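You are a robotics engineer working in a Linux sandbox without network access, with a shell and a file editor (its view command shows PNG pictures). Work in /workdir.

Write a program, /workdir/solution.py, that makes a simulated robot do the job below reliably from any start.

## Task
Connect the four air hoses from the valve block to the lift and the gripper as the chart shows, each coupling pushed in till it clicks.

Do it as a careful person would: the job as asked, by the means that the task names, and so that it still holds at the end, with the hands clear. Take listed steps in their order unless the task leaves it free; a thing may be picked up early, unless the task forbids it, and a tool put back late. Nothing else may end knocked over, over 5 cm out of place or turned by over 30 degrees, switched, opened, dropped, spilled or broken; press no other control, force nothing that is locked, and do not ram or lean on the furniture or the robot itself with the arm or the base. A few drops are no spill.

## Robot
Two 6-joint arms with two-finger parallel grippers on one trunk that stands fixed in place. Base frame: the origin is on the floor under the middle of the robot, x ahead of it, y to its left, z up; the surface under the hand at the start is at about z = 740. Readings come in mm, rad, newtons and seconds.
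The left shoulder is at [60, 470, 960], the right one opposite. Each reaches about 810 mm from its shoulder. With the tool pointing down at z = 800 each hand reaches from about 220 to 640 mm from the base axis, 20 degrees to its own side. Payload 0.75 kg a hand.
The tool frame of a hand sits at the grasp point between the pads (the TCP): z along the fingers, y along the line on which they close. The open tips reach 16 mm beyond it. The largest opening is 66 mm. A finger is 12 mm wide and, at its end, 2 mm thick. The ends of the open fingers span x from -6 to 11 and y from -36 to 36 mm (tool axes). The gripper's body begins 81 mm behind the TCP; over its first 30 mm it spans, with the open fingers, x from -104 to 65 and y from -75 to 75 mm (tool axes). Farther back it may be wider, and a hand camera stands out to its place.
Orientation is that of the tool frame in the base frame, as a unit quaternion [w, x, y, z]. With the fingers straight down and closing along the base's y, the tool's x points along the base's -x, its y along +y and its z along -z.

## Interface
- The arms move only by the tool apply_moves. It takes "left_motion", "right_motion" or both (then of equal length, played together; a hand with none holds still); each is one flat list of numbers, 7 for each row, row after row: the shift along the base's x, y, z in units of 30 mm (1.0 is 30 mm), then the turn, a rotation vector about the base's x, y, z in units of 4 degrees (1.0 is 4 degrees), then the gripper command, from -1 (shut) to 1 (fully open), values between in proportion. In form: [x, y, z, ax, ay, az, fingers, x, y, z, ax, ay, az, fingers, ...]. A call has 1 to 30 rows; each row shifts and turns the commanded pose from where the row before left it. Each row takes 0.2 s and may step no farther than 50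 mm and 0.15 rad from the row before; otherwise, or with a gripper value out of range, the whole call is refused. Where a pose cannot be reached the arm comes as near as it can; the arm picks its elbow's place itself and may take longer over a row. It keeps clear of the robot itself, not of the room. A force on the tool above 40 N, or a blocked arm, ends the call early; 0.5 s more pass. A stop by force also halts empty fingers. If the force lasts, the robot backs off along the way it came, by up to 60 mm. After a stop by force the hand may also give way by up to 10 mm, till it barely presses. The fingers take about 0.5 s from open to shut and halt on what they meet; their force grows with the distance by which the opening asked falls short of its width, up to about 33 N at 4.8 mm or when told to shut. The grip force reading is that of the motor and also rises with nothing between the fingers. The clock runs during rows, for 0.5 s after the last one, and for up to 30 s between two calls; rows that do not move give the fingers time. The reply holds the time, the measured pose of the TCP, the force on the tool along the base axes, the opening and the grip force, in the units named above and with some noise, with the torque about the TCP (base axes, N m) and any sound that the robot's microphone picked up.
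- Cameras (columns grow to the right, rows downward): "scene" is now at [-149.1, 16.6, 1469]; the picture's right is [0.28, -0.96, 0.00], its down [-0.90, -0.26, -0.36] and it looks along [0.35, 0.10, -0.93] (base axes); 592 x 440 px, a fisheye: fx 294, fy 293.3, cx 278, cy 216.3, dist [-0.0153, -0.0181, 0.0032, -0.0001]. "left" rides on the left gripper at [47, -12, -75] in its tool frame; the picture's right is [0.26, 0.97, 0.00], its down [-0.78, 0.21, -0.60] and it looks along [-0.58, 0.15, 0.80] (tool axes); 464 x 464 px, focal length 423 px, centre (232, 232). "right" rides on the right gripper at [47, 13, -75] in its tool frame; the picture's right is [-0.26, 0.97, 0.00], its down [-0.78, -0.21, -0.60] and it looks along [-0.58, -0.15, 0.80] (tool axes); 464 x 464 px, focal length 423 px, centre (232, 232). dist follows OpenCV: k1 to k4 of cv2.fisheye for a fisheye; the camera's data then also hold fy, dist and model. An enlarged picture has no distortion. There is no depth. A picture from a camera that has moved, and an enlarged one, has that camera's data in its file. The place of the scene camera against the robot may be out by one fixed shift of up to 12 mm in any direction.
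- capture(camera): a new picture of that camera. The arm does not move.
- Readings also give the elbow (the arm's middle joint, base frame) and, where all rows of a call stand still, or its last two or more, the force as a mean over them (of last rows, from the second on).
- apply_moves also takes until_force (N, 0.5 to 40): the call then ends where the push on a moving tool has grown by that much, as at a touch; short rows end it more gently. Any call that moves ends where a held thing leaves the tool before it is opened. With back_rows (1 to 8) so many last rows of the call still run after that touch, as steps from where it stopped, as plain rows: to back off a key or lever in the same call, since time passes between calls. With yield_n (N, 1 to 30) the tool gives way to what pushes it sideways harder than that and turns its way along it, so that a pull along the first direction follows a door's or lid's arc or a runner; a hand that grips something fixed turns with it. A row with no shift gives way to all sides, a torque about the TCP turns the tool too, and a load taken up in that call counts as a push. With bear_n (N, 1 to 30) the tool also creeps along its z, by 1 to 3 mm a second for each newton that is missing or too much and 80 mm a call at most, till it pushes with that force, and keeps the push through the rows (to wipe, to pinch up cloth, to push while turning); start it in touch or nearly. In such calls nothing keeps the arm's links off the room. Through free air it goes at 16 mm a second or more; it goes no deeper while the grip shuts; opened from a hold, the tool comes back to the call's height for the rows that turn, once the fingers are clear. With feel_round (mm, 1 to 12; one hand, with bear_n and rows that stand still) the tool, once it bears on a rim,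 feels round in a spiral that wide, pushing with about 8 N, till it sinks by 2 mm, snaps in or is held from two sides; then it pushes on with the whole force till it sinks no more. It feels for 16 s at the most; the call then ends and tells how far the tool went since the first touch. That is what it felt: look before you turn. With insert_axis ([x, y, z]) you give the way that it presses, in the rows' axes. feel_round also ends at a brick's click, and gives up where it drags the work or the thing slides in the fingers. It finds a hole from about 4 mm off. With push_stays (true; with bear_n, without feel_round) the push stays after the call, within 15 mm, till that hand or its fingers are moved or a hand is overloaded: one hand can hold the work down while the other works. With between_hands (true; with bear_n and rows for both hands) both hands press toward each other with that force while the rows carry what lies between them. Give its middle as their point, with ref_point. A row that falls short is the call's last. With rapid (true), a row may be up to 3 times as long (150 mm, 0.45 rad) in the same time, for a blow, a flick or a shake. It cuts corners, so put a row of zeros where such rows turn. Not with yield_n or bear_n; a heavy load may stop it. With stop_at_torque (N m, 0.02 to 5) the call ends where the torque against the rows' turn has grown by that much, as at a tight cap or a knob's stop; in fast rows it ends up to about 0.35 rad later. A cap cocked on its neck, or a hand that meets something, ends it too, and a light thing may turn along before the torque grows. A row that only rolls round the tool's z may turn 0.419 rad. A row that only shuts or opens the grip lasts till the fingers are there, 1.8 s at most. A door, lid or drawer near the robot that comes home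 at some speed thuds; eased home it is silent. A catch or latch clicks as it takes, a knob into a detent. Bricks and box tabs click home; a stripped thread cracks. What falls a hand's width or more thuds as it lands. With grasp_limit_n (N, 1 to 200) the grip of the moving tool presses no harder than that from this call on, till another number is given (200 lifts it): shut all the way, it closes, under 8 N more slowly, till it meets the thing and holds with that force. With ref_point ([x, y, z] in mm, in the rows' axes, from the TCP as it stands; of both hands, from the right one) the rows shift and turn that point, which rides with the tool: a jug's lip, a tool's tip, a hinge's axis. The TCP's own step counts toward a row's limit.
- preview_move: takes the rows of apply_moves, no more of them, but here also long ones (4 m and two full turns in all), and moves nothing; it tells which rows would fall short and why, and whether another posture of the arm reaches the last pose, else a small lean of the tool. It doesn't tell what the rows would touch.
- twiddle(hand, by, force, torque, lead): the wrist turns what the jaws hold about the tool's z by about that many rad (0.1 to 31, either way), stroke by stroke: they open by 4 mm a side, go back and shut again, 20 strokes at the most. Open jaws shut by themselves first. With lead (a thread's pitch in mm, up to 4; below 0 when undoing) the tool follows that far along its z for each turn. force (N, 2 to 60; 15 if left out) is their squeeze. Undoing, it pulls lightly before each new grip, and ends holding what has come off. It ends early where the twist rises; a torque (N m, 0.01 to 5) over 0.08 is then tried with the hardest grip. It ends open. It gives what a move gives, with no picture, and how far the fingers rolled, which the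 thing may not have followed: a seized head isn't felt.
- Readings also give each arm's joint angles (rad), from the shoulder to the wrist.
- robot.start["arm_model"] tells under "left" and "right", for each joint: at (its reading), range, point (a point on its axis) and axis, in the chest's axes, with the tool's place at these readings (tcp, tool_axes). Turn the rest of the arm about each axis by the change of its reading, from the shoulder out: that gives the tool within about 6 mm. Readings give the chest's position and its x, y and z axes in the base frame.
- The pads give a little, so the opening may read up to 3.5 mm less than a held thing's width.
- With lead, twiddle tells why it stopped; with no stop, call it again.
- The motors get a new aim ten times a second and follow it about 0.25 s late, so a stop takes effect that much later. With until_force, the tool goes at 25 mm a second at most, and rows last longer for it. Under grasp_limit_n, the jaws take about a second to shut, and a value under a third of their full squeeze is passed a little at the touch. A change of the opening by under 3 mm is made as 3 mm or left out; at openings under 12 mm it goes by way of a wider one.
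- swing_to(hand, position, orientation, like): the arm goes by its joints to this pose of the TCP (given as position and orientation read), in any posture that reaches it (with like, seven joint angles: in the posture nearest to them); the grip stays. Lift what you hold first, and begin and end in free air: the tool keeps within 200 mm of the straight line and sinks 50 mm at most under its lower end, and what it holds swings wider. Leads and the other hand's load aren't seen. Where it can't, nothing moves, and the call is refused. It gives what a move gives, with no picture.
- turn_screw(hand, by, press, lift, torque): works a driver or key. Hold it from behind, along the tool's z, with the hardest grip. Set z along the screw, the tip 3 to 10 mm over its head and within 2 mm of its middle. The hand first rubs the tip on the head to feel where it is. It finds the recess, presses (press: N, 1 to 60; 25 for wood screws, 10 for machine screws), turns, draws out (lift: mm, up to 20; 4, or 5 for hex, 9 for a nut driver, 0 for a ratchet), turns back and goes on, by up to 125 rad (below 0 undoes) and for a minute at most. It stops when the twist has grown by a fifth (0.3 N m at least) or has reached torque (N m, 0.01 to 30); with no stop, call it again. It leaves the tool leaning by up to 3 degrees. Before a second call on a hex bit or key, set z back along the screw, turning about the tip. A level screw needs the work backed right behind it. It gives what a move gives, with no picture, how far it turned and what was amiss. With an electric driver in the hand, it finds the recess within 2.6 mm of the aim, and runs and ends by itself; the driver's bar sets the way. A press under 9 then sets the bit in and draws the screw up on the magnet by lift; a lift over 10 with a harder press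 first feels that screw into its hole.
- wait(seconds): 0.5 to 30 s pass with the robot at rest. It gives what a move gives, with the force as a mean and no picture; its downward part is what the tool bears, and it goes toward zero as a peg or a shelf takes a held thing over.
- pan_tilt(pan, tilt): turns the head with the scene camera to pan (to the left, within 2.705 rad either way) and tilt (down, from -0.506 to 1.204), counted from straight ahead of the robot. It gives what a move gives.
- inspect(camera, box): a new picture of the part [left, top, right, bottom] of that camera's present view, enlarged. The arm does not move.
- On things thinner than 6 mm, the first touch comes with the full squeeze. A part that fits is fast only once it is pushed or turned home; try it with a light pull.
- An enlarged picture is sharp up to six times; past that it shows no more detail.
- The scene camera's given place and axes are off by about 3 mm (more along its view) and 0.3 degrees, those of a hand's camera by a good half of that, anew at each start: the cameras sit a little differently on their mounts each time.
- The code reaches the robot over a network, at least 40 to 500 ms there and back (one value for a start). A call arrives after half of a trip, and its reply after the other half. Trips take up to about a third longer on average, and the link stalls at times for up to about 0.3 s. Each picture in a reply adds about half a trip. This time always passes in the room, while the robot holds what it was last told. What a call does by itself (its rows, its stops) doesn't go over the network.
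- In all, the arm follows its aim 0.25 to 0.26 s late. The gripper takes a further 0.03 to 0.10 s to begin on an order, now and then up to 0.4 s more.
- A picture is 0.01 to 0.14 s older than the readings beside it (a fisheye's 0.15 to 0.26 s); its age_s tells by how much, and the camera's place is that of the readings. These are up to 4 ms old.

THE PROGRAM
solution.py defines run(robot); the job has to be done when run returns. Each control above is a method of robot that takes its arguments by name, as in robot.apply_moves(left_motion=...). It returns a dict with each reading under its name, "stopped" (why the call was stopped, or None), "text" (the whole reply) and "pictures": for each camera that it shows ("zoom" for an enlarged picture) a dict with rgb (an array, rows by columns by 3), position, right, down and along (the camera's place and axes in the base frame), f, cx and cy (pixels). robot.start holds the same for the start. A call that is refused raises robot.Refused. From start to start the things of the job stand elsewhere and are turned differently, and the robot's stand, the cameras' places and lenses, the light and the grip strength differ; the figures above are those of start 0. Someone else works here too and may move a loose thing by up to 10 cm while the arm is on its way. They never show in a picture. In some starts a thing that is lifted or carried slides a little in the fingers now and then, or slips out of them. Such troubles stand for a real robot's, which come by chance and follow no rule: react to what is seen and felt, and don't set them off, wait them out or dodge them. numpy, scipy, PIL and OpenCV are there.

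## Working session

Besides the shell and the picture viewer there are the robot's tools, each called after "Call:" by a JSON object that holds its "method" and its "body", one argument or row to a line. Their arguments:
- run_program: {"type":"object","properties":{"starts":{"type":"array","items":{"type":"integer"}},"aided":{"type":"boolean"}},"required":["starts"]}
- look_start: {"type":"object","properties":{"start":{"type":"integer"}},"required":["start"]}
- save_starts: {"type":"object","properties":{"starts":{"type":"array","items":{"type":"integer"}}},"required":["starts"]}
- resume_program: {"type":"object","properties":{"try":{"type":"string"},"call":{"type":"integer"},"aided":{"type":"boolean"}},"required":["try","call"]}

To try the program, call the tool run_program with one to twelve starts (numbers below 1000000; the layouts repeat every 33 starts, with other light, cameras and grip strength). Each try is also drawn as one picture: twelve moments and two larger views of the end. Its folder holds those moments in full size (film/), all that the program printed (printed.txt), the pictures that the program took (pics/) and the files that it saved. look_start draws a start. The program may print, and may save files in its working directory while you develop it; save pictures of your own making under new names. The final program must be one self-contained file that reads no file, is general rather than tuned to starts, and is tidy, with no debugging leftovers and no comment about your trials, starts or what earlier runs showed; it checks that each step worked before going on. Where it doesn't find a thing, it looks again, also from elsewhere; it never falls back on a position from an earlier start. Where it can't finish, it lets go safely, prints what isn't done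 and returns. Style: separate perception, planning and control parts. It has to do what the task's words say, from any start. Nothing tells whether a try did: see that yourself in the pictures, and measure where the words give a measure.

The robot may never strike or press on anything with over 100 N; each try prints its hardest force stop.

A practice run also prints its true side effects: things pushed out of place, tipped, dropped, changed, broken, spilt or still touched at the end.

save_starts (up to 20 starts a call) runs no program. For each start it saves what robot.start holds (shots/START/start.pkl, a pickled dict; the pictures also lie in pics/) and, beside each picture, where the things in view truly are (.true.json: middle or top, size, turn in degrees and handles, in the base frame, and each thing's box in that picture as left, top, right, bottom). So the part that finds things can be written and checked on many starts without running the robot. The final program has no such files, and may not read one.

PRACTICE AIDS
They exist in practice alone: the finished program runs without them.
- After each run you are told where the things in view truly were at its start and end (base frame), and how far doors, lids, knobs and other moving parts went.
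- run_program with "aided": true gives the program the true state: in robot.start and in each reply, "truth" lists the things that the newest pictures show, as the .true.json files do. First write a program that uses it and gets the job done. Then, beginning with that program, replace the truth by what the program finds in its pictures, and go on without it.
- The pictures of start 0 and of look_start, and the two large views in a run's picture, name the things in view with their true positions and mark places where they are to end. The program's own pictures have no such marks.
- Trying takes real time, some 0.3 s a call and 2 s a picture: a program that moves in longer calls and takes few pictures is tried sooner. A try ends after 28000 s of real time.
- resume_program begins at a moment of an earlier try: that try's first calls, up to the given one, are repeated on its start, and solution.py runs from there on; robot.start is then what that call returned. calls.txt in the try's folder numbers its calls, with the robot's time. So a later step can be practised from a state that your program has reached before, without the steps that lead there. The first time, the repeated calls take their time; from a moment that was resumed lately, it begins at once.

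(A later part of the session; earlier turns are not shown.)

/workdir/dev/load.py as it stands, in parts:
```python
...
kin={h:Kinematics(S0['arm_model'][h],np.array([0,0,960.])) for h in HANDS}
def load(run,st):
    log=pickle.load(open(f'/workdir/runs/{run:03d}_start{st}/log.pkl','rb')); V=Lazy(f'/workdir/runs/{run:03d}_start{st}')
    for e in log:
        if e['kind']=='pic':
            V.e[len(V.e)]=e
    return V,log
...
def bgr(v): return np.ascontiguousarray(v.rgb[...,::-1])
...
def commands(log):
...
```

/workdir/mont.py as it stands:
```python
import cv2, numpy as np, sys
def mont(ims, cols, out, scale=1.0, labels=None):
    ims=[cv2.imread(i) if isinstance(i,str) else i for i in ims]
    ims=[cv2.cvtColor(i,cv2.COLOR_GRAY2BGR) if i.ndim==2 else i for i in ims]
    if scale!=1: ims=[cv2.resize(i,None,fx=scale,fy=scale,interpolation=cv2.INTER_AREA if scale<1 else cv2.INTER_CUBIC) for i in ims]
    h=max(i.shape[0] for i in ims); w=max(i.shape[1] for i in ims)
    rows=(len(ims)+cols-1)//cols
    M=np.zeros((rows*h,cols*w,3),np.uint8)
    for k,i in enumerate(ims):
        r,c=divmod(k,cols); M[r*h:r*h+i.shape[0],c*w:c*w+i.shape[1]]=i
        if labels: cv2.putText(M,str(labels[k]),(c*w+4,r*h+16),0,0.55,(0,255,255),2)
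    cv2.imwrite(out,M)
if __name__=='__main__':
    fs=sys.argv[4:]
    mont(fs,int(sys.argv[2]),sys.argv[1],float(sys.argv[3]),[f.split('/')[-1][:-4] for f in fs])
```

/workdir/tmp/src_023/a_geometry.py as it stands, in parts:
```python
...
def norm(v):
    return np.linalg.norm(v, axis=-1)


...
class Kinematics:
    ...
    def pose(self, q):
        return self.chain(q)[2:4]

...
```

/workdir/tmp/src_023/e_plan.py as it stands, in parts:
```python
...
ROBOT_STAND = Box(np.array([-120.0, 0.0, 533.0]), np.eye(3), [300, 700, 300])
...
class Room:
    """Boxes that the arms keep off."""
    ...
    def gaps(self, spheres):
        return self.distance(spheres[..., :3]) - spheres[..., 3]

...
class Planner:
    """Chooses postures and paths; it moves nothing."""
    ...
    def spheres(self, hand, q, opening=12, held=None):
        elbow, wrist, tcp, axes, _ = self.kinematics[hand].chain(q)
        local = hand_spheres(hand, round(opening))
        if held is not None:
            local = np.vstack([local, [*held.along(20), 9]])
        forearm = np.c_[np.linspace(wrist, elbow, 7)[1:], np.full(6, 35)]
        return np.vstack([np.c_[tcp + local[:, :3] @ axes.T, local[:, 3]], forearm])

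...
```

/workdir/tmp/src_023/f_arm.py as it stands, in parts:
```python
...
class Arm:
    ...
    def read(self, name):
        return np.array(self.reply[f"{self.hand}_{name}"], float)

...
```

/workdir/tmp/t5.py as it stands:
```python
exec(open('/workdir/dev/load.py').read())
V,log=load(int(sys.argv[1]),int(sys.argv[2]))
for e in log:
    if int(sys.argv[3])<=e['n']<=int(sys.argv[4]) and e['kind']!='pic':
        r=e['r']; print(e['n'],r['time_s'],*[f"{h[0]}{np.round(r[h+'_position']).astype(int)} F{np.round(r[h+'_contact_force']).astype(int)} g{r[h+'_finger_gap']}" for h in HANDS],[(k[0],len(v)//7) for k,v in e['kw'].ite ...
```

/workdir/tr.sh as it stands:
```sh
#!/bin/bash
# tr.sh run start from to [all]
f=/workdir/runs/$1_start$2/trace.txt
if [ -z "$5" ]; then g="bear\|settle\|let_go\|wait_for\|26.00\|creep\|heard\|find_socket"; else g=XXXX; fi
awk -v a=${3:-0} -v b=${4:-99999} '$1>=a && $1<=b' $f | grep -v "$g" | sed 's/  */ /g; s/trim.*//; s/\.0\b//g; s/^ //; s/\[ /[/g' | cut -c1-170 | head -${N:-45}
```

Call:
{"method": "run_program", "body": {
  "starts": [1,4,12,13,16,19,21,23,25,27,28,32],
  "aided": true
}}

```text
start 1: the program ran to its end; ended at 808 s after 387 calls; force stops 0; side effects: none; picture: runs/024_start1/film.png
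truly, at the start (base frame, mm): yellow hose middle [553.0, 436.0, 743.0]; yellow coupling middle [446.0, 470.0, 746.0], turned -94.0 degrees; yellow coupling middle [442.0, 418.0, 746.0], turned -94.0 degrees; green hose middle [531.0, -207.0, 743.0]; green coupling middle [422.0, -231.0, 746.0], turned -64.0 degrees; green coupling middle [445.0, -278.0, 746.0], turned -64.0 degrees; blue hose middle [563.0, 343.0, 743.0]; blue coupling middle [452.0, 331.0, 746.0], turned -70.0 degrees; blue coupling middle [469.0, 282.0, 746.0], turned -70.0 degrees; red hose middle [492.0, -395.0, 743.0]; red coupling middle [382.0, -373.0, 746.0], turned -87.0 degrees; red coupling middle [384.0, -425.0, 746.0], turned -87.0 degrees
truly, at the end (base frame, mm): yellow hose middle [457.0, 38.0, 831.0]; yellow coupling middle [389.0, 106.0, 808.0], turned -22.0 degrees; yellow coupling middle [534.0, 85.0, 808.0], turned 180.0 degrees; green hose middle [500.0, 125.0, 830.0]; green coupling middle [534.0, 35.0, 808.0], turned -63.0 degrees; blue hose middle [501.0, -94.0, 830.0]; blue coupling middle [534.0, -15.0, 808.0], turned -104.0 degrees; blue coupling middle [389.0, -114.0, 808.0], turned 13.0 degrees; red hose middle [479.0, -5.0, 836.0]; red coupling middle [389.0, -58.0, 808.0], turned -157.0 degrees; red coupling middle [534.0, -65.0, 807.0], turned -26.0 degrees
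All four hoses are connected.

start 4: the program ran to its end; ended at 1327 s after 593 calls; force stops 1, the hardest at 40 N; side effects: none; picture: runs/024_start4/film.png
truly, at the start (base frame, mm): yellow hose middle [450.0, 277.0, 743.0]; yellow coupling middle [354.0, 334.0, 746.0], turned -107.0 degrees; yellow coupling middle [338.0, 284.0, 746.0], turned -107.0 degrees; green hose middle [371.0, -168.0, 743.0]; green coupling middle [262.0, -143.0, 746.0], turned -90.0 degrees; green coupling middle [262.0, -195.0, 746.0], turned -90.0 degrees; blue hose middle [357.0, 373.0, 746.0]; blue coupling middle [247.0, 355.0, 746.0], turned -65.0 degrees; blue coupling middle [269.0, 308.0, 746.0], turned -65.0 degrees; red hose middle [363.0, -309.0, 743.0]; red coupling middle [252.0, -305.0, 746.0], turned -79.0 degrees; red coupling middle [262.0, -356.0, 746.0], turned -79.0 degrees; hose chart middle [687.0, 150.0, 873.0], turned -101.0 degrees
truly, at the end (base frame, mm): yellow hose middle [373.0, 105.0, 815.0]; yellow coupling middle [289.0, 156.0, 808.0], turned 69.0 degrees; yellow coupling middle [434.0, 135.0, 808.0], turned -148.0 degrees; green hose middle [395.0, 172.0, 826.0]; green coupling middle [289.0, 212.0, 808.0], turned 141.0 degrees; green coupling middle [434.0, 85.0, 808.0], turned -24.0 degrees; blue hose middle [396.0, -30.0, 815.0]; blue coupling middle [434.0, 35.0, 807.0], turned -101.0 degrees; blue coupling middle [289.0, -64.0, 808.0], turned 92.0 degrees; red hose middle [382.0, 22.0, 823.0]; red coupling middle [434.0, -15.0, 808.0], turned -17.0 degrees; yellow agar plate middle [389.0, -857.0, 754.0], turned -77.0 degrees; blue-capped pot middle [479.0, -857.0, 781.0], turned -90.0 degrees
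blue hose: stopped in row 1 (left hand): the force on the tool passed its limit at 40 N (the readings are from after the stop); the commanded pose is now the measured one
All four hoses are connected.

start 12: the program ran to its end; ended at 986 s after 419 calls; force stops 0; side effects: air blue hose a is still touched; air blue hose is still touched; picture: runs/024_start12/film.png
truly, at the start (base frame, mm): yellow hose middle [523.0, 340.0, 743.0]; yellow coupling middle [417.0, 377.0, 746.0], turned -96.0 degrees; yellow coupling middle [412.0, 325.0, 746.0], turned -96.0 degrees; green hose middle [514.0, -360.0, 744.0]; green coupling middle [434.0, -284.0, 746.0], turned -114.0 degrees; green coupling middle [404.0, -329.0, 746.0], turned -121.0 degrees; blue hose middle [430.0, 272.0, 743.0]; blue coupling middle [319.0, 288.0, 746.0], turned -84.0 degrees; blue coupling middle [324.0, 236.0, 746.0], turned -84.0 degrees; red hose middle [533.0, -360.0, 745.0]; red coupling middle [422.0, -378.0, 746.0], turned -68.0 degrees; red coupling middle [444.0, -427.0, 746.0], turned -65.0 degrees
truly, at the end (base frame, mm): yellow hose middle [523.0, 340.0, 743.0]; green hose middle [566.0, -410.0, 744.0]; green coupling middle [481.0, -356.0, 746.0], turned 47.0 degrees; green coupling middle [464.0, -372.0, 749.0], turned 81.0 degrees; blue hose middle [309.0, -97.0, 1375.0]; blue coupling middle [313.0, -105.0, 1266.0], turned 22.0 degrees; blue coupling middle [327.0, -79.0, 1274.0], turned 101.0 degrees; red hose middle [484.0, -70.0, 821.0]; red coupling middle [389.0, -108.0, 808.0], turned 156.0 degrees; red coupling middle [534.0, -115.0, 808.0], turned -62.0 degrees; hose chart middle [755.0, 54.0, 873.0], turned -106.0 degrees
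blue hose: stopped in row 10 (left hand): the held thing left the tool; the commanded pose is now the measured one
blue hose: the hose's free end doesn't hang where it can be taken
blue hose: the hose's free end doesn't hang where it can be taken
blue hose: the hose's free end doesn't hang where it can be taken
blue hose: the hose's free end doesn't hang where it can be taken
cut off by the development guard

start 13: the program ran to its end; ended at 891 s after 454 calls; force stops 0; side effects: none; picture: runs/024_start13/film.png
truly, at the start (base frame, mm): yellow hose middle [365.0, 281.0, 744.0]; yellow coupling middle [296.0, 362.0, 746.0], turned -126.0 degrees; yellow coupling middle [266.0, 319.0, 746.0], turned -126.0 degrees; green hose middle [448.0, -263.0, 743.0]; green coupling middle [338.0, -282.0, 746.0], turned -67.0 degrees; green coupling middle [358.0, -330.0, 746.0], turned -67.0 degrees; blue hose middle [472.0, 297.0, 743.0]; blue coupling middle [364.0, 268.0, 746.0], turned -61.0 degrees; blue coupling middle [389.0, 222.0, 746.0], turned -61.0 degrees; red hose middle [454.0, -382.0, 743.0]; red coupling middle [342.0, -387.0, 746.0], turned -74.0 degrees; red coupling middle [356.0, -437.0, 746.0], turned -74.0 degrees; hose chart middle [673.0, -126.0, 873.0], turned -100.0 degrees
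truly, at the end (base frame, mm): yellow hose middle [394.0, 31.0, 809.0]; yellow coupling middle [484.0, 35.0, 808.0], turned -94.0 degrees; yellow coupling middle [339.0, 56.0, 808.0], turned 167.0 degrees; green hose middle [450.0, 72.0, 830.0]; green coupling middle [339.0, 113.0, 808.0], turned 159.0 degrees; green coupling middle [484.0, -15.0, 808.0], turned -88.0 degrees; blue hose middle [443.0, -143.0, 821.0]; blue coupling middle [484.0, -65.0, 808.0], turned -152.0 degrees; blue coupling middle [339.0, -164.0, 808.0], turned 25.0 degrees; red hose middle [421.0, -75.0, 812.0]; red coupling middle [484.0, -115.0, 808.0], turned 1.0 degrees
All four hoses are connected.

start 16: the program ran to its end; ended at 1025 s after 472 calls; force stops 0; side effects: none; picture: runs/024_start16/film.png
truly, at the start (base frame, mm): yellow hose middle [439.0, 340.0, 743.0]; yellow coupling middle [327.0, 342.0, 746.0], turned -78.0 degrees; yellow coupling middle [338.0, 291.0, 746.0], turned -78.0 degrees; green hose middle [437.0, -375.0, 743.0]; green coupling middle [327.0, -355.0, 746.0], turned -87.0 degrees; green coupling middle [330.0, -407.0, 746.0], turned -87.0 degrees; blue hose middle [454.0, 108.0, 743.0]; blue coupling middle [350.0, 68.0, 746.0], turned -56.0 degrees; blue coupling middle [379.0, 25.0, 746.0], turned -56.0 degrees; red hose middle [376.0, -560.0, 743.0]; red coupling middle [298.0, -479.0, 746.0], turned -123.0 degrees; red coupling middle [270.0, -523.0, 746.0], turned -123.0 degrees; hose chart middle [714.0, -153.0, 873.0], turned -93.0 degrees; notebook middle [699.0, -590.0, 746.0], turned -96.0 degrees
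truly, at the end (base frame, mm): yellow hose middle [348.0, -98.0, 819.0]; yellow coupling middle [434.0, -65.0, 808.0], turned -12.0 degrees; yellow coupling middle [289.0, -44.0, 808.0], turned -172.0 degrees; green hose middle [399.0, -32.0, 823.0]; green coupling middle [289.0, 12.0, 808.0], turned 157.0 degrees; green coupling middle [434.0, -115.0, 808.0], turned -79.0 degrees; blue hose middle [375.0, -233.0, 815.0]; blue coupling middle [434.0, -165.0, 808.0], turned -166.0 degrees; red hose middle [382.0, -171.0, 821.0]; red coupling middle [289.0, -208.0, 808.0], turned 155.0 degrees; red coupling middle [434.0, -215.0, 808.0], turned -30.0 degrees
All four hoses are connected.

start 19: the program ran to its end; ended at 950 s after 458 calls; force stops 0; side effects: air green hose b is still touched; air green hose is still touched; picture: runs/024_start19/film.png
truly, at the start (base frame, mm): yellow hose middle [450.0, 430.0, 743.0]; yellow coupling middle [338.0, 432.0, 746.0], turned -78.0 degrees; yellow coupling middle [349.0, 381.0, 746.0], turned -78.0 degrees; green hose middle [362.0, -246.0, 743.0]; green coupling middle [249.0, -243.0, 746.0], turned -62.0 degrees; green coupling middle [273.0, -289.0, 746.0], turned -62.0 degrees; blue hose middle [361.0, 245.0, 743.0]; blue coupling middle [249.0, 242.0, 746.0], turned -75.0 degrees; blue coupling middle [262.0, 192.0, 746.0], turned -75.0 degrees; red hose middle [448.0, -489.0, 743.0]; red coupling middle [356.0, -426.0, 746.0], turned -111.0 degrees; red coupling middle [337.0, -474.0, 746.0], turned -111.0 degrees; hose chart middle [641.0, 87.0, 873.0], turned -77.0 degrees
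truly, at the end (base frame, mm): yellow hose middle [404.0, -14.0, 852.0]; green hose middle [346.0, -96.0, 1159.0]; green coupling middle [352.0, -92.0, 971.0], turned 112.0 degrees; green coupling middle [307.0, -105.0, 1271.0], turned -35.0 degrees; blue hose middle [430.0, -110.0, 826.0]; blue coupling middle [484.0, -65.0, 807.0], turned -120.0 degrees; blue coupling middle [339.0, -164.0, 808.0], turned 82.0 degrees; red hose middle [445.0, -81.0, 821.0]; red coupling middle [484.0, -115.0, 808.0], turned -58.0 degrees; hose chart middle [641.0, 87.0, 873.0], turned -77.0 degrees
green hose: the fingers didn't close on the coupling's body
green hose: the fingers didn't close on the coupling's body
green hose: the fingers didn't close on the coupling's body
green hose: the fingers didn't close on the coupling's body
green hose: the fingers didn't close on the coupling's body
cut off by the development guard

start 21: the program ran to its end; ended at 183 s after 97 calls; force stops 0; side effects: none; picture: runs/024_start21/film.png
truly, at the start (base frame, mm): yellow hose middle [340.0, 285.0, 743.0]; yellow coupling middle [234.0, 249.0, 746.0], turned -84.0 degrees; green hose middle [461.0, -373.0, 743.0]; green coupling middle [363.0, -351.0, 746.0], turned -95.0 degrees; green coupling middle [358.0, -403.0, 746.0], turned -95.0 degrees; blue hose middle [316.0, 187.0, 743.0]; red hose middle [322.0, -444.0, 743.0]; hose chart middle [623.0, -191.0, 873.0], turned -93.0 degrees
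truly, at the end (base frame, mm): yellow hose middle [340.0, 285.0, 743.0]; yellow coupling middle [229.0, 300.0, 746.0], turned -84.0 degrees; yellow coupling middle [234.0, 249.0, 746.0], turned -84.0 degrees; green hose middle [461.0, -373.0, 743.0]; green coupling middle [363.0, -351.0, 746.0], turned -95.0 degrees; green coupling middle [358.0, -403.0, 746.0], turned -95.0 degrees; blue hose middle [316.0, 187.0, 743.0]; red hose middle [322.0, -444.0, 743.0]; red coupling middle [213.0, -421.0, 746.0], turned -88.0 degrees; red coupling middle [214.0, -473.0, 746.0], turned -88.0 degrees
red hose: a pose was out of reach
red hose: a pose was out of reach
red hose: a pose was out of reach
red hose: a pose was out of reach
red hose: a pose was out of reach
cut off by the development guard

start 23: the program ran to its end; ended at 850 s after 391 calls; force stops 0; side effects: none; picture: runs/024_start23/film.png
truly, at the start (base frame, mm): yellow hose middle [530.0, 382.0, 743.0]; yellow coupling middle [427.0, 338.0, 746.0], turned -80.0 degrees; green hose middle [455.0, -330.0, 743.0]; green coupling middle [352.0, -287.0, 746.0], turned -100.0 degrees; green coupling middle [344.0, -338.0, 746.0], turned -100.0 degrees; blue hose middle [517.0, 168.0, 743.0]; blue coupling middle [420.0, 217.0, 746.0], turned -108.0 degrees; blue coupling middle [404.0, 167.0, 746.0], turned -108.0 degrees; red hose middle [526.0, -407.0, 743.0]; red coupling middle [414.0, -403.0, 746.0], turned -79.0 degrees
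truly, at the end (base frame, mm): yellow hose middle [526.0, -3.0, 823.0]; yellow coupling middle [584.0, 35.0, 808.0], turned -154.0 degrees; green hose middle [556.0, 76.0, 836.0]; green coupling middle [439.0, 112.0, 808.0], turned -142.0 degrees; green coupling middle [584.0, -15.0, 808.0], turned -104.0 degrees; blue hose middle [549.0, -148.0, 832.0]; blue coupling middle [584.0, -65.0, 808.0], turned -125.0 degrees; blue coupling middle [439.0, -164.0, 807.0], turned -20.0 degrees; red hose middle [530.0, -68.0, 820.0]; red coupling middle [439.0, -108.0, 808.0], turned 163.0 degrees; red coupling middle [584.0, -115.0, 808.0], turned -1.0 degrees
green hose: stopped in row 11 (right hand): the held thing left the tool; the commanded pose is now the measured one
All four hoses are connected.

start 25: the program ran to its end; ended at 789 s after 381 calls; force stops 0; side effects: none; picture: runs/024_start25/film.png
truly, at the start (base frame, mm): yellow hose middle [552.0, 390.0, 743.0]; yellow coupling middle [440.0, 389.0, 746.0], turned -76.0 degrees; green hose middle [438.0, -249.0, 748.0]; green coupling middle [336.0, -204.0, 746.0], turned -96.0 degrees; green coupling middle [331.0, -256.0, 746.0], turned -96.0 degrees; blue hose middle [493.0, 299.0, 743.0]; blue coupling middle [383.0, 277.0, 746.0], turned -65.0 degrees; blue coupling middle [405.0, 230.0, 746.0], turned -65.0 degrees; red hose middle [515.0, -278.0, 743.0]; red coupling middle [412.0, -322.0, 746.0], turned -80.0 degrees
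truly, at the end (base frame, mm): yellow hose middle [466.0, 49.0, 813.0]; yellow coupling middle [389.0, 106.0, 808.0], turned -1.0 degrees; yellow coupling middle [534.0, 85.0, 808.0], turned -152.0 degrees; green hose middle [492.0, 110.0, 817.0]; green coupling middle [389.0, 162.0, 808.0], turned 114.0 degrees; green coupling middle [534.0, 35.0, 808.0], turned -27.0 degrees; blue hose middle [503.0, -96.0, 828.0]; blue coupling middle [534.0, -15.0, 808.0], turned -107.0 degrees; blue coupling middle [389.0, -114.0, 808.0], turned -33.0 degrees; red hose middle [470.0, -23.0, 813.0]; red coupling middle [534.0, -65.0, 808.0], turned -23.0 degrees
All four hoses are connected.

start 27: the program ran to its end; ended at 285 s after 125 calls; force stops 0; side effects: none; picture: runs/024_start27/film.png
truly, at the start (base frame, mm): yellow hose middle [439.0, 345.0, 743.0]; yellow coupling middle [349.0, 412.0, 746.0], turned -113.0 degrees; yellow coupling middle [329.0, 364.0, 746.0], turned -113.0 degrees; green hose middle [390.0, -262.0, 743.0]; green coupling middle [278.0, -273.0, 746.0], turned -70.0 degrees; green coupling middle [299.0, -330.0, 746.0], turned -67.0 degrees; blue hose middle [340.0, 278.0, 743.0]; blue coupling middle [231.0, 301.0, 746.0], turned -88.0 degrees; blue coupling middle [232.0, 249.0, 746.0], turned -88.0 degrees; red hose middle [306.0, -338.0, 743.0]; hose chart middle [655.0, -49.0, 873.0], turned -91.0 degrees
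truly, at the end (base frame, mm): yellow hose middle [439.0, 345.0, 743.0]; yellow coupling middle [349.0, 412.0, 746.0], turned -113.0 degrees; yellow coupling middle [329.0, 364.0, 746.0], turned -113.0 degrees; green hose middle [390.0, -262.0, 743.0]; green coupling middle [278.0, -273.0, 746.0], turned -70.0 degrees; green coupling middle [299.0, -330.0, 746.0], turned -67.0 degrees; blue hose middle [340.0, 278.0, 743.0]; blue coupling middle [231.0, 301.0, 746.0], turned -88.0 degrees; blue coupling middle [232.0, 249.0, 746.0], turned -88.0 degrees; red hose middle [306.0, -338.0, 743.0]; red coupling middle [200.0, -302.0, 746.0], turned -95.0 degrees; red coupling middle [195.0, -353.0, 746.0], turned -96.0 degrees
red hose: the coupling isn't where it was
red hose: the coupling isn't where it was
red hose: the coupling isn't where it was
red hose: the coupling isn't where it was
red hose: the coupling isn't where it was
cut off by the development guard

start 28: the program ran to its end; ended at 841 s after 404 calls; force stops 0; side effects: none; picture: runs/024_start28/film.png
truly, at the start (base frame, mm): yellow hose middle [520.0, 416.0, 743.0]; yellow coupling middle [409.0, 404.0, 746.0], turned -70.0 degrees; yellow coupling middle [426.0, 355.0, 746.0], turned -70.0 degrees; green hose middle [462.0, -295.0, 743.0]; green coupling middle [362.0, -246.0, 746.0], turned -103.0 degrees; green coupling middle [350.0, -296.0, 746.0], turned -103.0 degrees; blue hose middle [524.0, 223.0, 743.0]; blue coupling middle [417.0, 192.0, 746.0], turned -61.0 degrees; blue coupling middle [442.0, 147.0, 746.0], turned -61.0 degrees; red hose middle [585.0, -483.0, 743.0]
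truly, at the end (base frame, mm): yellow hose middle [477.0, -5.0, 824.0]; yellow coupling middle [534.0, 35.0, 808.0], turned -123.0 degrees; yellow coupling middle [389.0, 56.0, 808.0], turned -45.0 degrees; green hose middle [503.0, 74.0, 837.0]; green coupling middle [389.0, 112.0, 808.0], turned 167.0 degrees; green coupling middle [534.0, -15.0, 808.0], turned -105.0 degrees; blue hose middle [500.0, -143.0, 827.0]; blue coupling middle [534.0, -65.0, 808.0], turned -94.0 degrees; blue coupling middle [389.0, -164.0, 807.0], turned 13.0 degrees; red hose middle [444.0, -82.0, 876.0]; red coupling middle [533.0, -115.0, 808.0], turned 3.0 degrees; red coupling middle [389.0, -108.0, 808.0], turned 93.0 degrees
All four hoses are connected.

start 32: the program ran to its end; ended at 695 s after 353 calls; force stops 4, the hardest at 40 N; side effects: air red hose a is still touched; air red hose b is still touched; picture: runs/024_start32/film.png
truly, at the start (base frame, mm): yellow hose middle [529.0, 264.0, 743.0]; yellow coupling middle [418.0, 277.0, 746.0], turned -84.0 degrees; yellow coupling middle [424.0, 226.0, 746.0], turned -84.0 degrees; green hose middle [403.0, -365.0, 743.0]; green coupling middle [293.0, -331.0, 746.0], turned -82.0 degrees; green coupling middle [301.0, -382.0, 746.0], turned -82.0 degrees; blue hose middle [475.0, 149.0, 743.0]; blue coupling middle [365.0, 126.0, 746.0], turned -65.0 degrees; blue coupling middle [387.0, 79.0, 746.0], turned -65.0 degrees; red hose middle [561.0, -601.0, 743.0]; red coupling middle [468.0, -539.0, 746.0], turned -110.0 degrees; red coupling middle [450.0, -588.0, 746.0], turned -110.0 degrees; hose chart middle [691.0, -192.0, 873.0], turned -94.0 degrees
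truly, at the end (base frame, mm): yellow hose middle [529.0, 264.0, 743.0]; green hose middle [403.0, -365.0, 743.0]; green coupling middle [293.0, -331.0, 746.0], turned -82.0 degrees; green coupling middle [301.0, -382.0, 746.0], turned -82.0 degrees; blue coupling middle [365.0, 126.0, 746.0], turned -65.0 degrees; red hose middle [337.0, -297.0, 910.0]; red coupling middle [389.0, -207.0, 811.0], turned 109.0 degrees; red coupling middle [239.0, -330.0, 959.0], turned -55.0 degrees; hose chart middle [691.0, -192.0, 873.0], turned -94.0 degrees
red hose: stopped in row 11 (left hand): the force on the tool passed its limit at 40 N (the readings are from after the stop); the commanded pose is now the measured one
red hose: stopped in row 8 (left hand): the force on the tool passed its limit at 40 N (the readings are from after the stop); the commanded pose is now the measured one
red hose: the coupling has shifted in the fingers
red hose: the coupling has shifted in the fingers
red hose: stopped in row 11 (left hand): the force on the tool passed its limit at 40 N (the readings are from after the stop); the commanded pose is now the measured one
cut off by the development guard
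```

```bash
cd /workdir; cat > sb.sh <<'E'
#!/bin/bash
# sb.sh run start k before after [all]: trace round the k-th setback
a=$(grep SETBACK /workdir/runs/$1_start$2/trace.txt | awk -v k=$3 'NR==k{print $1}'); /workdir/tr.sh $1 $2 $((a-$4)) $((a+$5)) $6 | cut -c1-${W:-150}
E
chmod +x sb.sh; W=330 ./sb.sh 024 21 1 6 0 all; grep -m1 "out of reach" runs/024_start21/trace.txt; ./sb.sh 024 27 1 16 0 all; echo; ./sb.sh 024 19 1 12 0; echo;  ./sb.sh 024 12 1 10 45
```

```text
42 86.7 p21 ! right hand out of reach, approached as far as the arm can: row 8 (row 8: the arm would meet the robot's body; short by 4 mm and 0.052 rad)
42 86.7 p21 SETBACK a pose was out of reach
42 86.7 p21 recover 
  42   86.7 p21    ! right hand out of reach, approached as far as the arm can: row 8 (row 8: the arm would meet the robot's body; short by 4.0 mm and 0.052 rad)
33 71.8 p16 connect red
33 71.8 p16 pick_up 
41 82.7 p22 look_for right [278.7 -311.4 748.3] 240 -> ((V20 V21) (C[202.9 -354.9 755.5][0.14 -0.28 -0.95] C[203.8 -305.8 752.4][-0.79 0.11 0.6 ])) 
41 82.7 p22 take G(r in[-0.82 0.51 -0.27] t35 f1 o32 c2.7) C[202.9 -354.9 755.5][0.14 -0.28 -0.95] (V20 V21)
45 97 p23 SETBACK the coupling isn't where it was
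45 97 p23 recover 

332 675 p98 look_for left [330. -70. 954.1] 200 -> ((V96 V97) (C[340. -71.9 976.6][-0.2 0.33 -0.92])) 
332 675 p98 take G(l in[0.48 -0.79 -0.38] t35 f1 o32 c7.2) C[340. -71.9 976.6][-0.2 0.33 -0.92] (V96 V97)
339 688.3 p99 grip left 0 -> 0.00 miss[-0.2 -0.5 -0.4]
339 688.3 p99 SETBACK the fingers didn't close on the coupling's body
339 688.3 p99 recover 

222 458.6 p60 grip right 0 -> 12.50 miss[0.4 -0.2 -0.4]
224 460.3 p61 check_hold left -> C[4.1 -0.1 13.9][0.84 0. 0.54] tilt32.6 along1.5 tip[26.8 -0.1 28.5]
225 460.3 p62 check_hold right -> C[3.8 1.7 11.8][0.82 -0.01 0.57] tilt34.5 along3 tip[26. 1.6 27. ]
225 460.3 p62 plug left (valve 2) -1.20
227 470.3 p62 ! stopped in row 10 (left hand): the held thing left the tool; the commanded pose is now the measured one
227 470.3 p62 SETBACK stopped in row 10 (left hand): the held thing left the tool; the commanded pose is now the measured one
227 470.3 p62 recover 
233 485 p62 take_other_end right
267 581.1 p84 look_for left [330. -70. 956.1] 200 -> ((V80 V81 V82 V83) ()) 
267 581.1 p84 SETBACK the hose's free end doesn't hang where it can be taken
267 581.1 p84 recover 
271 590.5 p84 take_other_end right
```

```bash
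cd /workdir; ./tr.sh 024 21 30 42; cat > dev/mm.py <<'E'
exec(open('/workdir/dev/load.py').read())
# mm.py cols size "[(run,st,[idx...]),...]" [zoom]
cols,size=int(sys.argv[1]),int(sys.argv[2]); ims=[];names=[]
for run,st,idx in eval(sys.argv[3]):
    V,log=load(run,st)
    for i in idx:
        if isinstance(i,str): im=cv2.imread(glob.glob(f'{V.d}/film/{i}_*')[0]); im=im[:440,76:516]
        else: im=bgr(V[i])
        ims.append(cv2.resize(im,(size,size),interpolation=cv2.INTER_AREA)); names.append(f'{st}/{i}')
mont(ims,cols,'/workdir/tmp/a.png',1,names)
E
python3 dev/mm.py 4 400 "[(24,27,[20,21,22]),(24,12,[80]),(24,19,[96,97,98]),(24,12,['11'])]"
```

```text
35 77.1 p16 connect red
35 77.1 p16 pick_up 
42 86.7 p21 ! right hand out of reach, approached as far as the arm can: row 8 (row 8: the arm would meet the robot's body; short by 4 mm and 0.052 rad)
42 86.7 p21 SETBACK a pose was out of reach
42 86.7 p21 recover 
```

View /workdir/tmp/a.png

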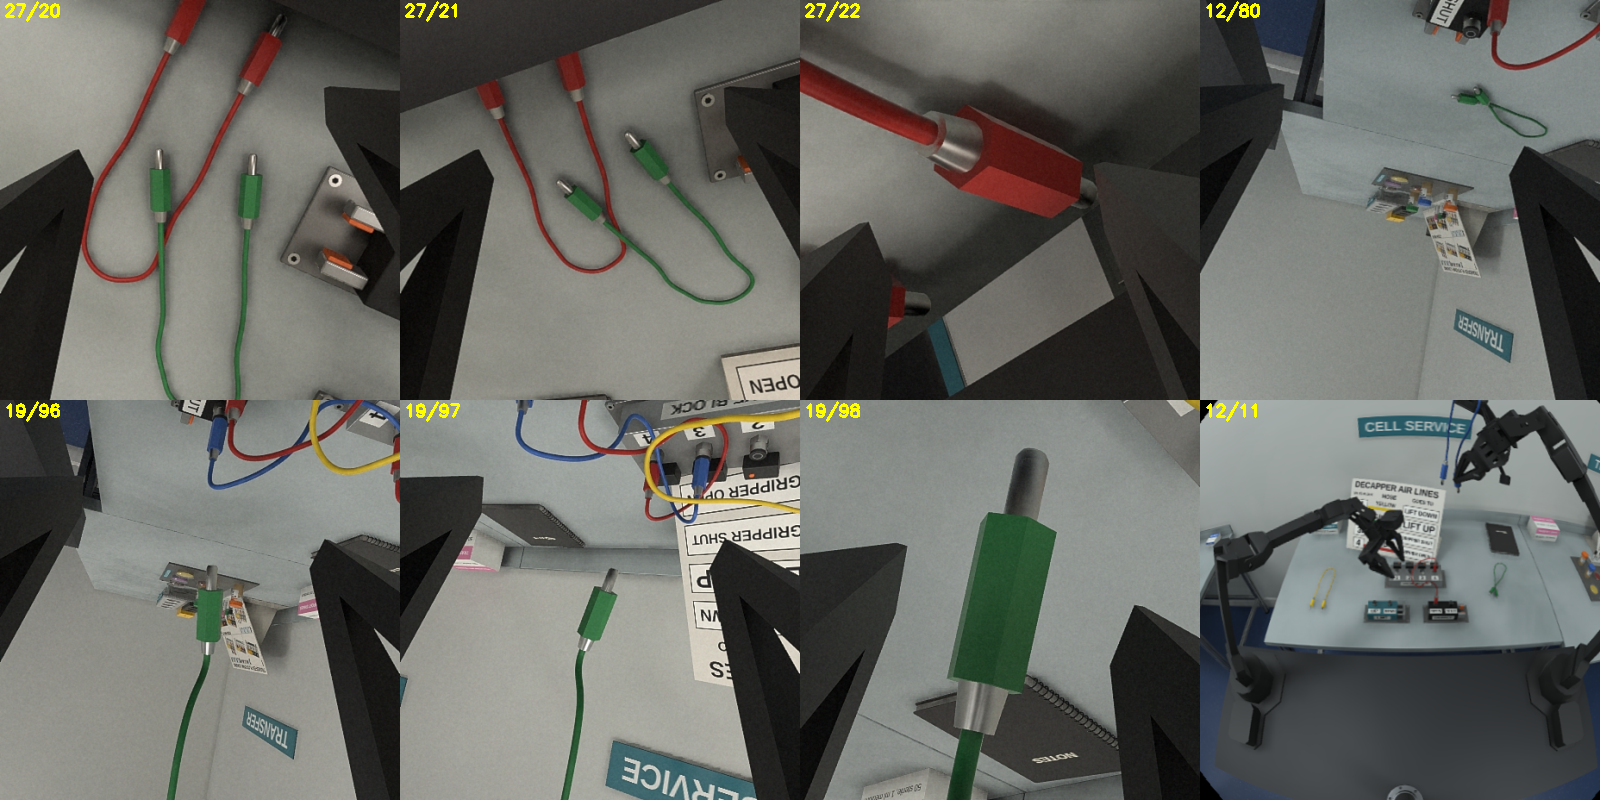

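```bash
cd /workdir; cp tmp/t5.py dev/rd.py; sed -i 's/r=e\[.r.\]; print(\(.*\))$/r=e["r"]; print(re.sub(r" +|\\.0\\b",lambda m:" "*(m[0][0]==" ")," ".join(map(str,[\1]))).replace(", ",",").replace("[ ","["))/' dev/rd.py; python3 dev/rd.py 24 19 334 339 green; cat > tmp/t7.py <<'E'
exec(open('/workdir/dev/load.py').read())
V,log=load(24,21); P=Planner(kin,None)
for e,h,Q in commands(log):
    if e['n']==42:
        for q in Q[5:12:2]+Q[-1:]:
            S=P.spheres(h,q,66); d=norm(S[:,:2]-kin[h].shoulder[:2])-S[:,3]; i=d[:-4].argmin()
            print(q,kin[h].pose(q)[0].round(),'stand',Room([ROBOT_STAND]).gaps(S).min().round(),'base',d[i].round(),S[i].round())
E
python3 tmp/t7.py; echo; N=30 ./tr.sh 024 32 30 200 | cut -c1-140; echo; ./sb.sh 024 4 1 14 10
```

```text
334 680.1 l[325 -50 1005] F[-3 7 -2] g31.9 r[301 -106 1286] F[0 -1 -2] g12.4 [('l',6)] [([340,-68,975],22),([305,-104,1274],22)]
336 682.4 l[331 -58 996] F[-3 7 -2] g31.9 r[301 -106 1286] F[-1 -1 -1] g12.4 [('l',8)] [([340,-68,975],22),([305,-104,1274],22)]
337 684.6 l[333 -59 997] F[-4 7 -3] g31.9 r[301 -107 1286] F[-1 0 -2] g12.4 [('l',8)] [([340,-68,975],22),([305,-104,1274],22)]
338 687 l[339 -70 985] F[-4 8 -1] g31.9 r[301 -107 1286] F[-1 0 -1] g12.4 [('l',9)] [([347,-82,975],25),([305,-104,1274],22)]
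339 688.3 l[338 -70 985] F[-4 6 -1] g0 r[301 -107 1286] F[0 -1 -1] g12.4 [('l',3)] [([347,-84,975],24),([305,-104,1274],22)]
[ 0.36 -0.42  2.58 -0.04  1.16  0.76] [ 199. -425.  895.] stand 47.0 base 62.0 [ 151. -435. 1147.   35.]
[ 0.49 -0.53  2.65 -0.05  1.09  1.06] [ 190. -411.  894.] stand 47.0 base 34.0 [ 121. -438. 1145.   35.]
[ 0.56 -0.61  2.69 -0.05  1.04  1.26] [ 184. -403.  892.] stand 43.0 base 17.0 [ 104. -442. 1141.   35.]
[ 0.58 -0.62  2.7  -0.05  1.04  1.29] [ 183. -401.  892.] stand 43.0 base 14.0 [ 101. -443. 1141.   35.]
[ 0.58 -0.62  2.7  -0.05  1.04  1.29] [ 183. -401.  892.] stand 43.0 base 14.0 [ 101. -443. 1141.   35.]

34 70.6 p16 connect red
34 70.6 p16 pick_up 
42 81.2 p22 look_for right [464.9 -542.4 747.9] 240 -> ((V20 V21) (C[464.9 -542.4 745.3][-0.94 0.35 -0.01] C[446.6 -590.6 745.8][-0.94 0.34 
42 81.2 p22 take G(r in[0.03 -0.01 -1. ] t35 f1 o32 c8.6) C[446.6 -590.6 745.8][-0.94 0.34 -0.03] (V20 V21)
48 95.8 p23 grip right 0 -> 12.70 miss[0.2 -1.3 1. ]
49 100.3 p23 take_other_end right
60 139.1 p28 look_for left [330. -70. 955.9] 200 -> ((V26 V27) (C[324.3 -61.6 966.2][-0.02 -0.05 -1. ])) 
60 139.1 p28 take G(l in[-0. -1. 0.05] t35 f1 o32 c7.5) C[324.3 -61.6 966.2][-0.02 -0.05 -1. ] (V26 V27)
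66 153.5 p29 grip left 0 -> 11.70 miss[-0.3 -0.1 -2.7]
68 155.2 p30 check_hold left -> C[0.9 -0. 12.1][0.84 -0. 0.54] tilt32.6 along5.2 tip[23.6 -0. 26.6]
69 155.2 p31 check_hold right -> C[2.9 0.1 12.4][0.83 -0. 0.56] tilt33.8 along3.4 tip[25.3 0.1 27.4]
69 155.2 p31 plug left (gripper 0) -0.95
74 170.2 p32 check_hold left -> C[1. 0.1 12.1][0.85 0. 0.53] tilt32.2 along5 tip[23.9 0.1 26.5]
78 177.4 p33 feel_begin
87 190.7 p33 feel_for_bore False
91 196.7 p34 check_hold left -> C[1.4 -0.1 11.2][0.84 0. 0.54] tilt32.6 along5.2 tip[24.2 -0. 25.8]
98 210.7 p35 feel_begin
107 223.9 p35 feel_for_bore False
111 229.9 p36 check_hold left -> C[1.4 -0.1 11.2][0.84 0. 0.54] tilt32.6 along5.2 tip[24.2 -0. 25.8]
114 234.8 p37 feel_begin
122 246.7 p37 feel_for_bore True
135 265.8 p37 push_home left [383.6 -210.7 797.8] -> False 
137 270 p37 stir left C[1.4 -0.1 11.2][0.84 0. 0.54] 
138 272.8 p37 ! stopped in row 11 (left hand): the force on the tool passed its limit at 40 N (the readings are from after the stop); the co
138 272.8 p37 SETBACK stopped in row 11 (left hand): the force on the tool passed its limit at 40 N (the readings are from after the stop); 
138 272.8 p37 recover 
140 275.8 p37 ! stopped in row 8 (left hand): the force on the tool passed its limit at 40 N (the readings are from after the stop); the com
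140 275.8 p37 SETBACK stopped in row 8 (left hand): the force on the tool passed its limit at 40 N (the readings are from after the stop); t
140 275.8 p37 recover 
145 283.3 p38 check_hold left -> C[0.1 -0.1 13.9][0.57 0. 0.82] tilt54.9 along4.3 tip[15.6 -0.1 36. ]

500 1099.4 p129 look_for left [274. 310. 745.8] 240 -> ((V127 V128) (C[272.3 309.4 745.6][-0.87 -0.49 0.08] C[250. 354.8 746. ][-0.9 -0.43 0.09])) 
500 1099.4 p129 take G(l in[-0.08 -0.04 -1. ] t35 f1 o32 c3.8) C[250. 354.8 746. ][-0.9 -0.43 0.09] (V127 V128)
507 1118.3 p130 ! stopped in row 1 (left hand): the force on the tool passed its limit at 40 N (the readings are from after the stop); the commanded p
507 1118.3 p130 SETBACK stopped in row 1 (left hand): the force on the tool passed its limit at 40 N (the readings are from after the stop); the comma
507 1118.3 p130 recover 
513 1135.9 p130 pick_up 
```

```bash
cd /workdir; N=70 ./tr.sh 024 32 74 138 all | grep -v "check_hold\|feel_" | sed 's/rot\[[^]]*\]//; s/gap.*clk/c/; s/^[0-9]* [0-9.]* p[0-9]* //; s/, /,/g' | cut -c1-90; python3 dev/rd.py 24 4 504 509 blue;  python3 dev/mm.py 4 400 "[(24,32,[32,36]),(24,4,[128,129])]"
```

```text
find_socket V32 [384.4 -210.4 797.2] -> ([383.6 -210.9 797.8] ) [-0.7 -0.5 0.6]
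settle 2 miss[0.1 -0.4 -0.1] 
creep left 3 -> None miss[-0.4 -1.1 2.3]
bear 4 d[-0.4 -1.4 -0.7]  F[0. -1. 5.] c0 T[387,-208,821] 1
bear 8 d[-0.5 -1.1 -0.7]  F[-0. 2. 9.] c0 T[387,-208,821] 1
bear 4 d[-0.4 -1.4 -0.7]  F[-1. 0. 6.] c0 T[387,-208,821] 1
bear 4 d[-0.4 -1.5 -0.7]  F[0. -3. 6.] c0 T[387,-208,821] 1
bear 8 d[-1.9 1.2 -0.6]  F[3. -10. 6.] c0 T[385,-205,821] 1
bear 4 d[-2.1 2. -0.7]  F[-3. 6. 6.] c0 T[385,-204,821] 1
bear 4 d[-1.2 0.5 -1. ]  F[-4. 9. 8.] c0 T[386,-206,821] 1
bear 11 d[0.1 -0.6 -0.9]  F[-3. 4. 13.] c0 T[387,-207,820] 0
bear 4 d[1.5 -0.7 -1.8]  F[-0. -1. 4.] c0 T[389,-207,819] 1
bear 0 d[1.7 -0.8 -1.9]  F[2. -9. 0.] c0 T[389,-207,819] 1
settle 1 miss[-0.1 -0. -0.8] 
find_socket V34 [384.4 -210.4 797.2] -> ([383.6 -210.6 797.7] ) [-0.7 -0.3 0.5]
settle 5 miss[-1.6 0.4 -2. ] 
creep left 3 -> None miss[-2.1 -1.1 2.4]
bear 4 d[-2. -1.7 -0.6]  F[-1. 3. 6.] c0 T[386,-209,821] 1
bear 8 d[-1.9 -1.6 -0.6]  F[0. -2. 9.] c0 T[386,-209,821] 1
bear 4 d[-1.9 -1.6 -0.6]  F[-0. -0. 5.] c0 T[386,-209,821] 0
bear 4 d[-2. -1.6 -0.6]  F[1. -6. 5.] c0 T[386,-209,821] 1
bear 8 d[-1.9 -1.5 -0.6]  F[2. -8. 8.] c0 T[386,-208,821] 1
bear 4 d[-2. -1.4 -0.6]  F[0. -5. 5.] c0 T[386,-208,821] 1
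bear 4 d[-2. -1.2 -0.6]  F[1. -9. 3.] c0 T[386,-208,821] 1
bear 11 d[-2. 0.4 -0.5]  F[1. -11. 8.] c0 T[386,-206,821] 1
bear 4 d[-1.6 0.4 -0.6]  F[-5. 7. 7.] c0 T[386,-206,821] 0
bear 0 d[1.9 0.2 4.1]  F[-1. 5. 2.] c0 T[390,-207,825] 1
settle 1 miss[-1.4 -0.1 -3.1] 
find_socket V36 [384.4 -210.4 797.2] -> ([383.6 -210.6 797.9] ) [-0.8 -0.2 0.6]
settle 1 miss[0.7 0.2 0.9] 
creep left 3 -> None miss[1.2 -0.5 2. ]
bear 4 d[1.6 -1. -1.2]  F[1. -1. 4.] c0 T[388,-207,820] 1
bear 8 d[1.6 -0.9 -1.3]  F[2. -7. 7.] c0 T[388,-207,820] 1
bear 4 d[1.5 -0.9 -1.3]  F[4. -10. 3.] c0 T[388,-206,820] 1
bear 4 d[0.6 0. -1.2]  F[6. -14. 1.] c0 T[388,-206,820] 3
bear 8 d[0.1 1.2 -1. ]  F[5. -11. 5.] c0 T[387,-205,820] 6
bear 4 d[-0.4 1.8 -0.9]  F[1. 1. 4.] c0 T[387,-204,820] 7
bear 4 d[-0.1 0.9 -2. ]  F[-1. 6. 5.] c0 T[387,-205,819] 6
bear 11 d[0.3 0.1 -5.4]  F[-1. 4. 11.] c0 T[387,-206,816] 6
bear 11 d[0.5 -0.2 -7. ]  F[2. -5. 10.] c0 T[388,-206,814] 6
bear 14 d[0.6 -0.4 -7.1]  F[-3. 8. 17.] c0 T[388,-206,814] 6
bear 17 d[0.7 -0.3 -7.2]  F[-1. 1. 18.] c0 T[387,-206,814] 6
bear 20 d[0.6 -0.2 -7.2]  F[-2. 4. 20.] c0 T[388,-206,814] 6
bear 20 d[0.3 0.3 -7.5]  F[-1. 3. 19.] c0 T[388,-207,814] 5
bear 20 d[0.4 -0.1 -8.1]  F[2. -7. 19.] c0 T[388,-206,813] 5
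bear 20 d[0.5 -0.4 -8.1]  F[2. -6. 19.] c0 T[388,-206,813] 7
bear 20 d[1. -0.2 -8.5]  F[-2. 5. 21.] c0 T[387,-206,813] 7
bear 23 d[0.9 -0.1 -8.4]  F[1. -1. 22.] c0 T[388,-206,813] 6
bear 23 d[0.5 0.7 -8.5]  F[1. -0. 20.] c0 T[388,-207,813] 6
bear 23 d[0.2 0. -8.8]  F[3. -10. 21.] c0 T[388,-206,813] 6
bear 23 d[0.5 -0.3 -8.9]  F[4. -10. 20.] c0 T[388,-206,813] 7
bear 23 d[0.6 -0.1 -8.7]  F[4. -6. 19.] c0 T[387,-206,813] 7
push_home left [383.6 -210.7 797.8] -> False 
bear 0 d[0.3 -0.2 -8.5]  F[2. -3. 1.] c0 T[388,-206,813] 6
stir left C[1.4 -0.1 11.2][0.84 0. 0.54] 
! stopped in row 11 (left hand): the force on the tool passed its limit at 40 N (the readi
SETBACK stopped in row 11 (left hand): the force on the tool passed its limit at 40 N (the
recover 
504 1111.9 l[257 366 766] F[2 0 2] g31.9 r[299 -521 1020] F[0 0 0] g26.5 [('l',9)] [([247,355,746],90),([269,309,746],90)]
505 1114.4 l[261 367 767] F[2 1 2] g31.9 r[298 -521 1020] F[2 -1 0] g26.5 [('l',8)] [([247,355,746],90),([269,309,746],90)]
506 1117.2 l[256 364 754] F[3 2 17] g32.1 r[298 -521 1020] F[0 -1 0] g26.5 [('l',9)] [([247,355,746],90),([269,309,746],90)]
507 1118.3 l[254 366 754] F[0 0 1] g12.6 r[299 -521 1020] F[1 -1 1] g26.5 [('l',3)] [([246,358,748],91),([269,309,746],90)]
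508 1119.5 l[254 366 754] F[-1 0 0] g13.2 r[299 -521 1020] F[1 0 1] g26.5 [] [([246,359,746],90),([269,309,746],90)]
509 1121.2 l[254 366 754] F[0 0 0] g26.2 r[299 -521 1020] F[1 -1 0] g26.5 [('l',3)] [([246,359,746],90),([269,309,746],90)]
```

View /workdir/tmp/a.png

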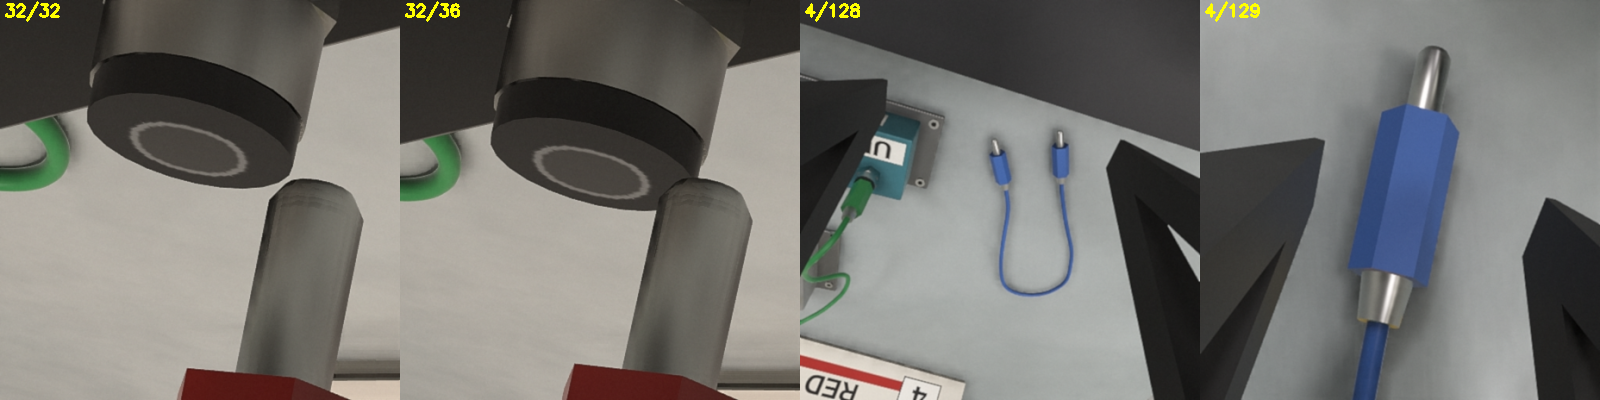

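```bash
cd /workdir; ./tr.sh 024 4 503 506 all; cat > dev/depths.py <<'E'
import re,sys,glob,numpy as np
arr=lambda s:np.array(s.split(),float)
for f in sorted(sum((glob.glob(f'/workdir/runs/{a}*/trace.txt') for a in sys.argv[1:]),[])):
    out=f.split('/')[-2][9:]+':'; n=0
    for l in open(f):
        l=re.sub(" +"," ",l)
        if m:=re.search(r' plug (\w+) \((\w+) (\d)\)',l): out+=' |'
        if m:=re.search(r'find_socket.*\[(.*?)\]',l): out+=f" s{np.linalg.norm(arr(m[1])):.0f}"
        if 'feel_begin' in l: n=0
        if m:=re.search(r'bear (\S+) d\[(.*?)\]',l): n+=1
        if 'feel_for_bore' in l: out+=f" {n}{l.split()[-1][0]}"; n=0
        if 'push_home' in l: out+=f"{n}{l.split()[-1][0]}"
    print(out)
E
python3 dev/depths.py 024; cat > tmp/t8.py <<'E'
exec(open('/workdir/dev/load.py').read())
for d in sorted(glob.glob('runs/02[34]*')):
    log={e['n']:e for e in pickle.load(open(d+'/log.pkl','rb'))}; out=[]
    for l in open(d+'/trace.txt'):
        if m:=re.search(r'^ *(\d+).*creep (\w+) +7 .*miss\[(.*?)\]',l):
            r=log[int(m[1])]['r']
            if r[m[2]+'_position'][2]<800: out.append(f"{float(m[3].split()[2]):.0f}/{r[m[2]+'_contact_force'][2]:.0f}")
    print(*out,end=' | ')
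E
python3 tmp/t8.py
```

```text
505 1114.4 p130 settle 2 miss[0.7 1.2 0.9] 
506 1117.2 p130 creep left 7 -> None miss[1.1 0.9 2.8]
1: | s1 2T6T | s3 8T6T | s2 2T6T | s1 9F s1 2T5T | s3 3T6T | s3 5T5T | s6 s4 2T6T | s1 2T5T
12: | s2 5T13F s2 9F s1 9F s2 2T7T | s2 2T6T |
13: | s1 8T7T | s1 7T5T | s1 s1 3T6T | s0 9F s1 2T5T | s1 2T6T | s0 9F s1 2T5T | s1 2T5T | s1 9F s2 9F s0 9F s2 2T7T
16: | s1 7T13F s1 3T7T | s1 5T6T | s1 4T8T | s0 2T5T | s1 2T5T | s1 9F s1 2T6T | s1 2T5T | s2 9F s1 9F s2 9F s1 2T5T
19: | s2 2T5T | s1 2T6T | s1 9F s0 2T5T | s2 2T6T | s1 9F s1 2T6T | s2 2T5T
21:
23: | s2 8T8T | s2 2T6T | s2 s2 2T6T | s2 5T5T | s1 3T5T | s2 2T5T | s3 2T5T | s1 2T5T
25: | s3 s3 2T7T | s2 5T7T | s2 s1 5T6T | s1 2T5T | s2 5T6T | s2 2T10T | s2 4T8T | s3 2T5T
27:
28: | s2 s2 9F s1 s2 2T6T | s2 2T6T | s2 s2 6T13T | s1 2T5T | s2 2T6T | s1 2T6T | s8 s3 2T6T | s1 2T5T
32: | s1 9F s1 9F s1 8T13F | s1 5T13F | s1 8T13F | s1 5T13F s1 2T13F
4: | s3 5T5T | s1 2T5T | s3 s5 9F s2 s5 9F s2 s6 9F s4 s5 9F s4 s4 9F s3 s5 9F s4 s6 9F s3 s5 9F s2 s5 2T4T | s2 2T13F s3 2T13F s3 2T6T | s2 2T5T | s2 5T5T | s1 2T5T | s8 s0 2T5T
 |  |  |  |  |  |  |  |  |  |  |  |  |  |  |  |  |  | 
```

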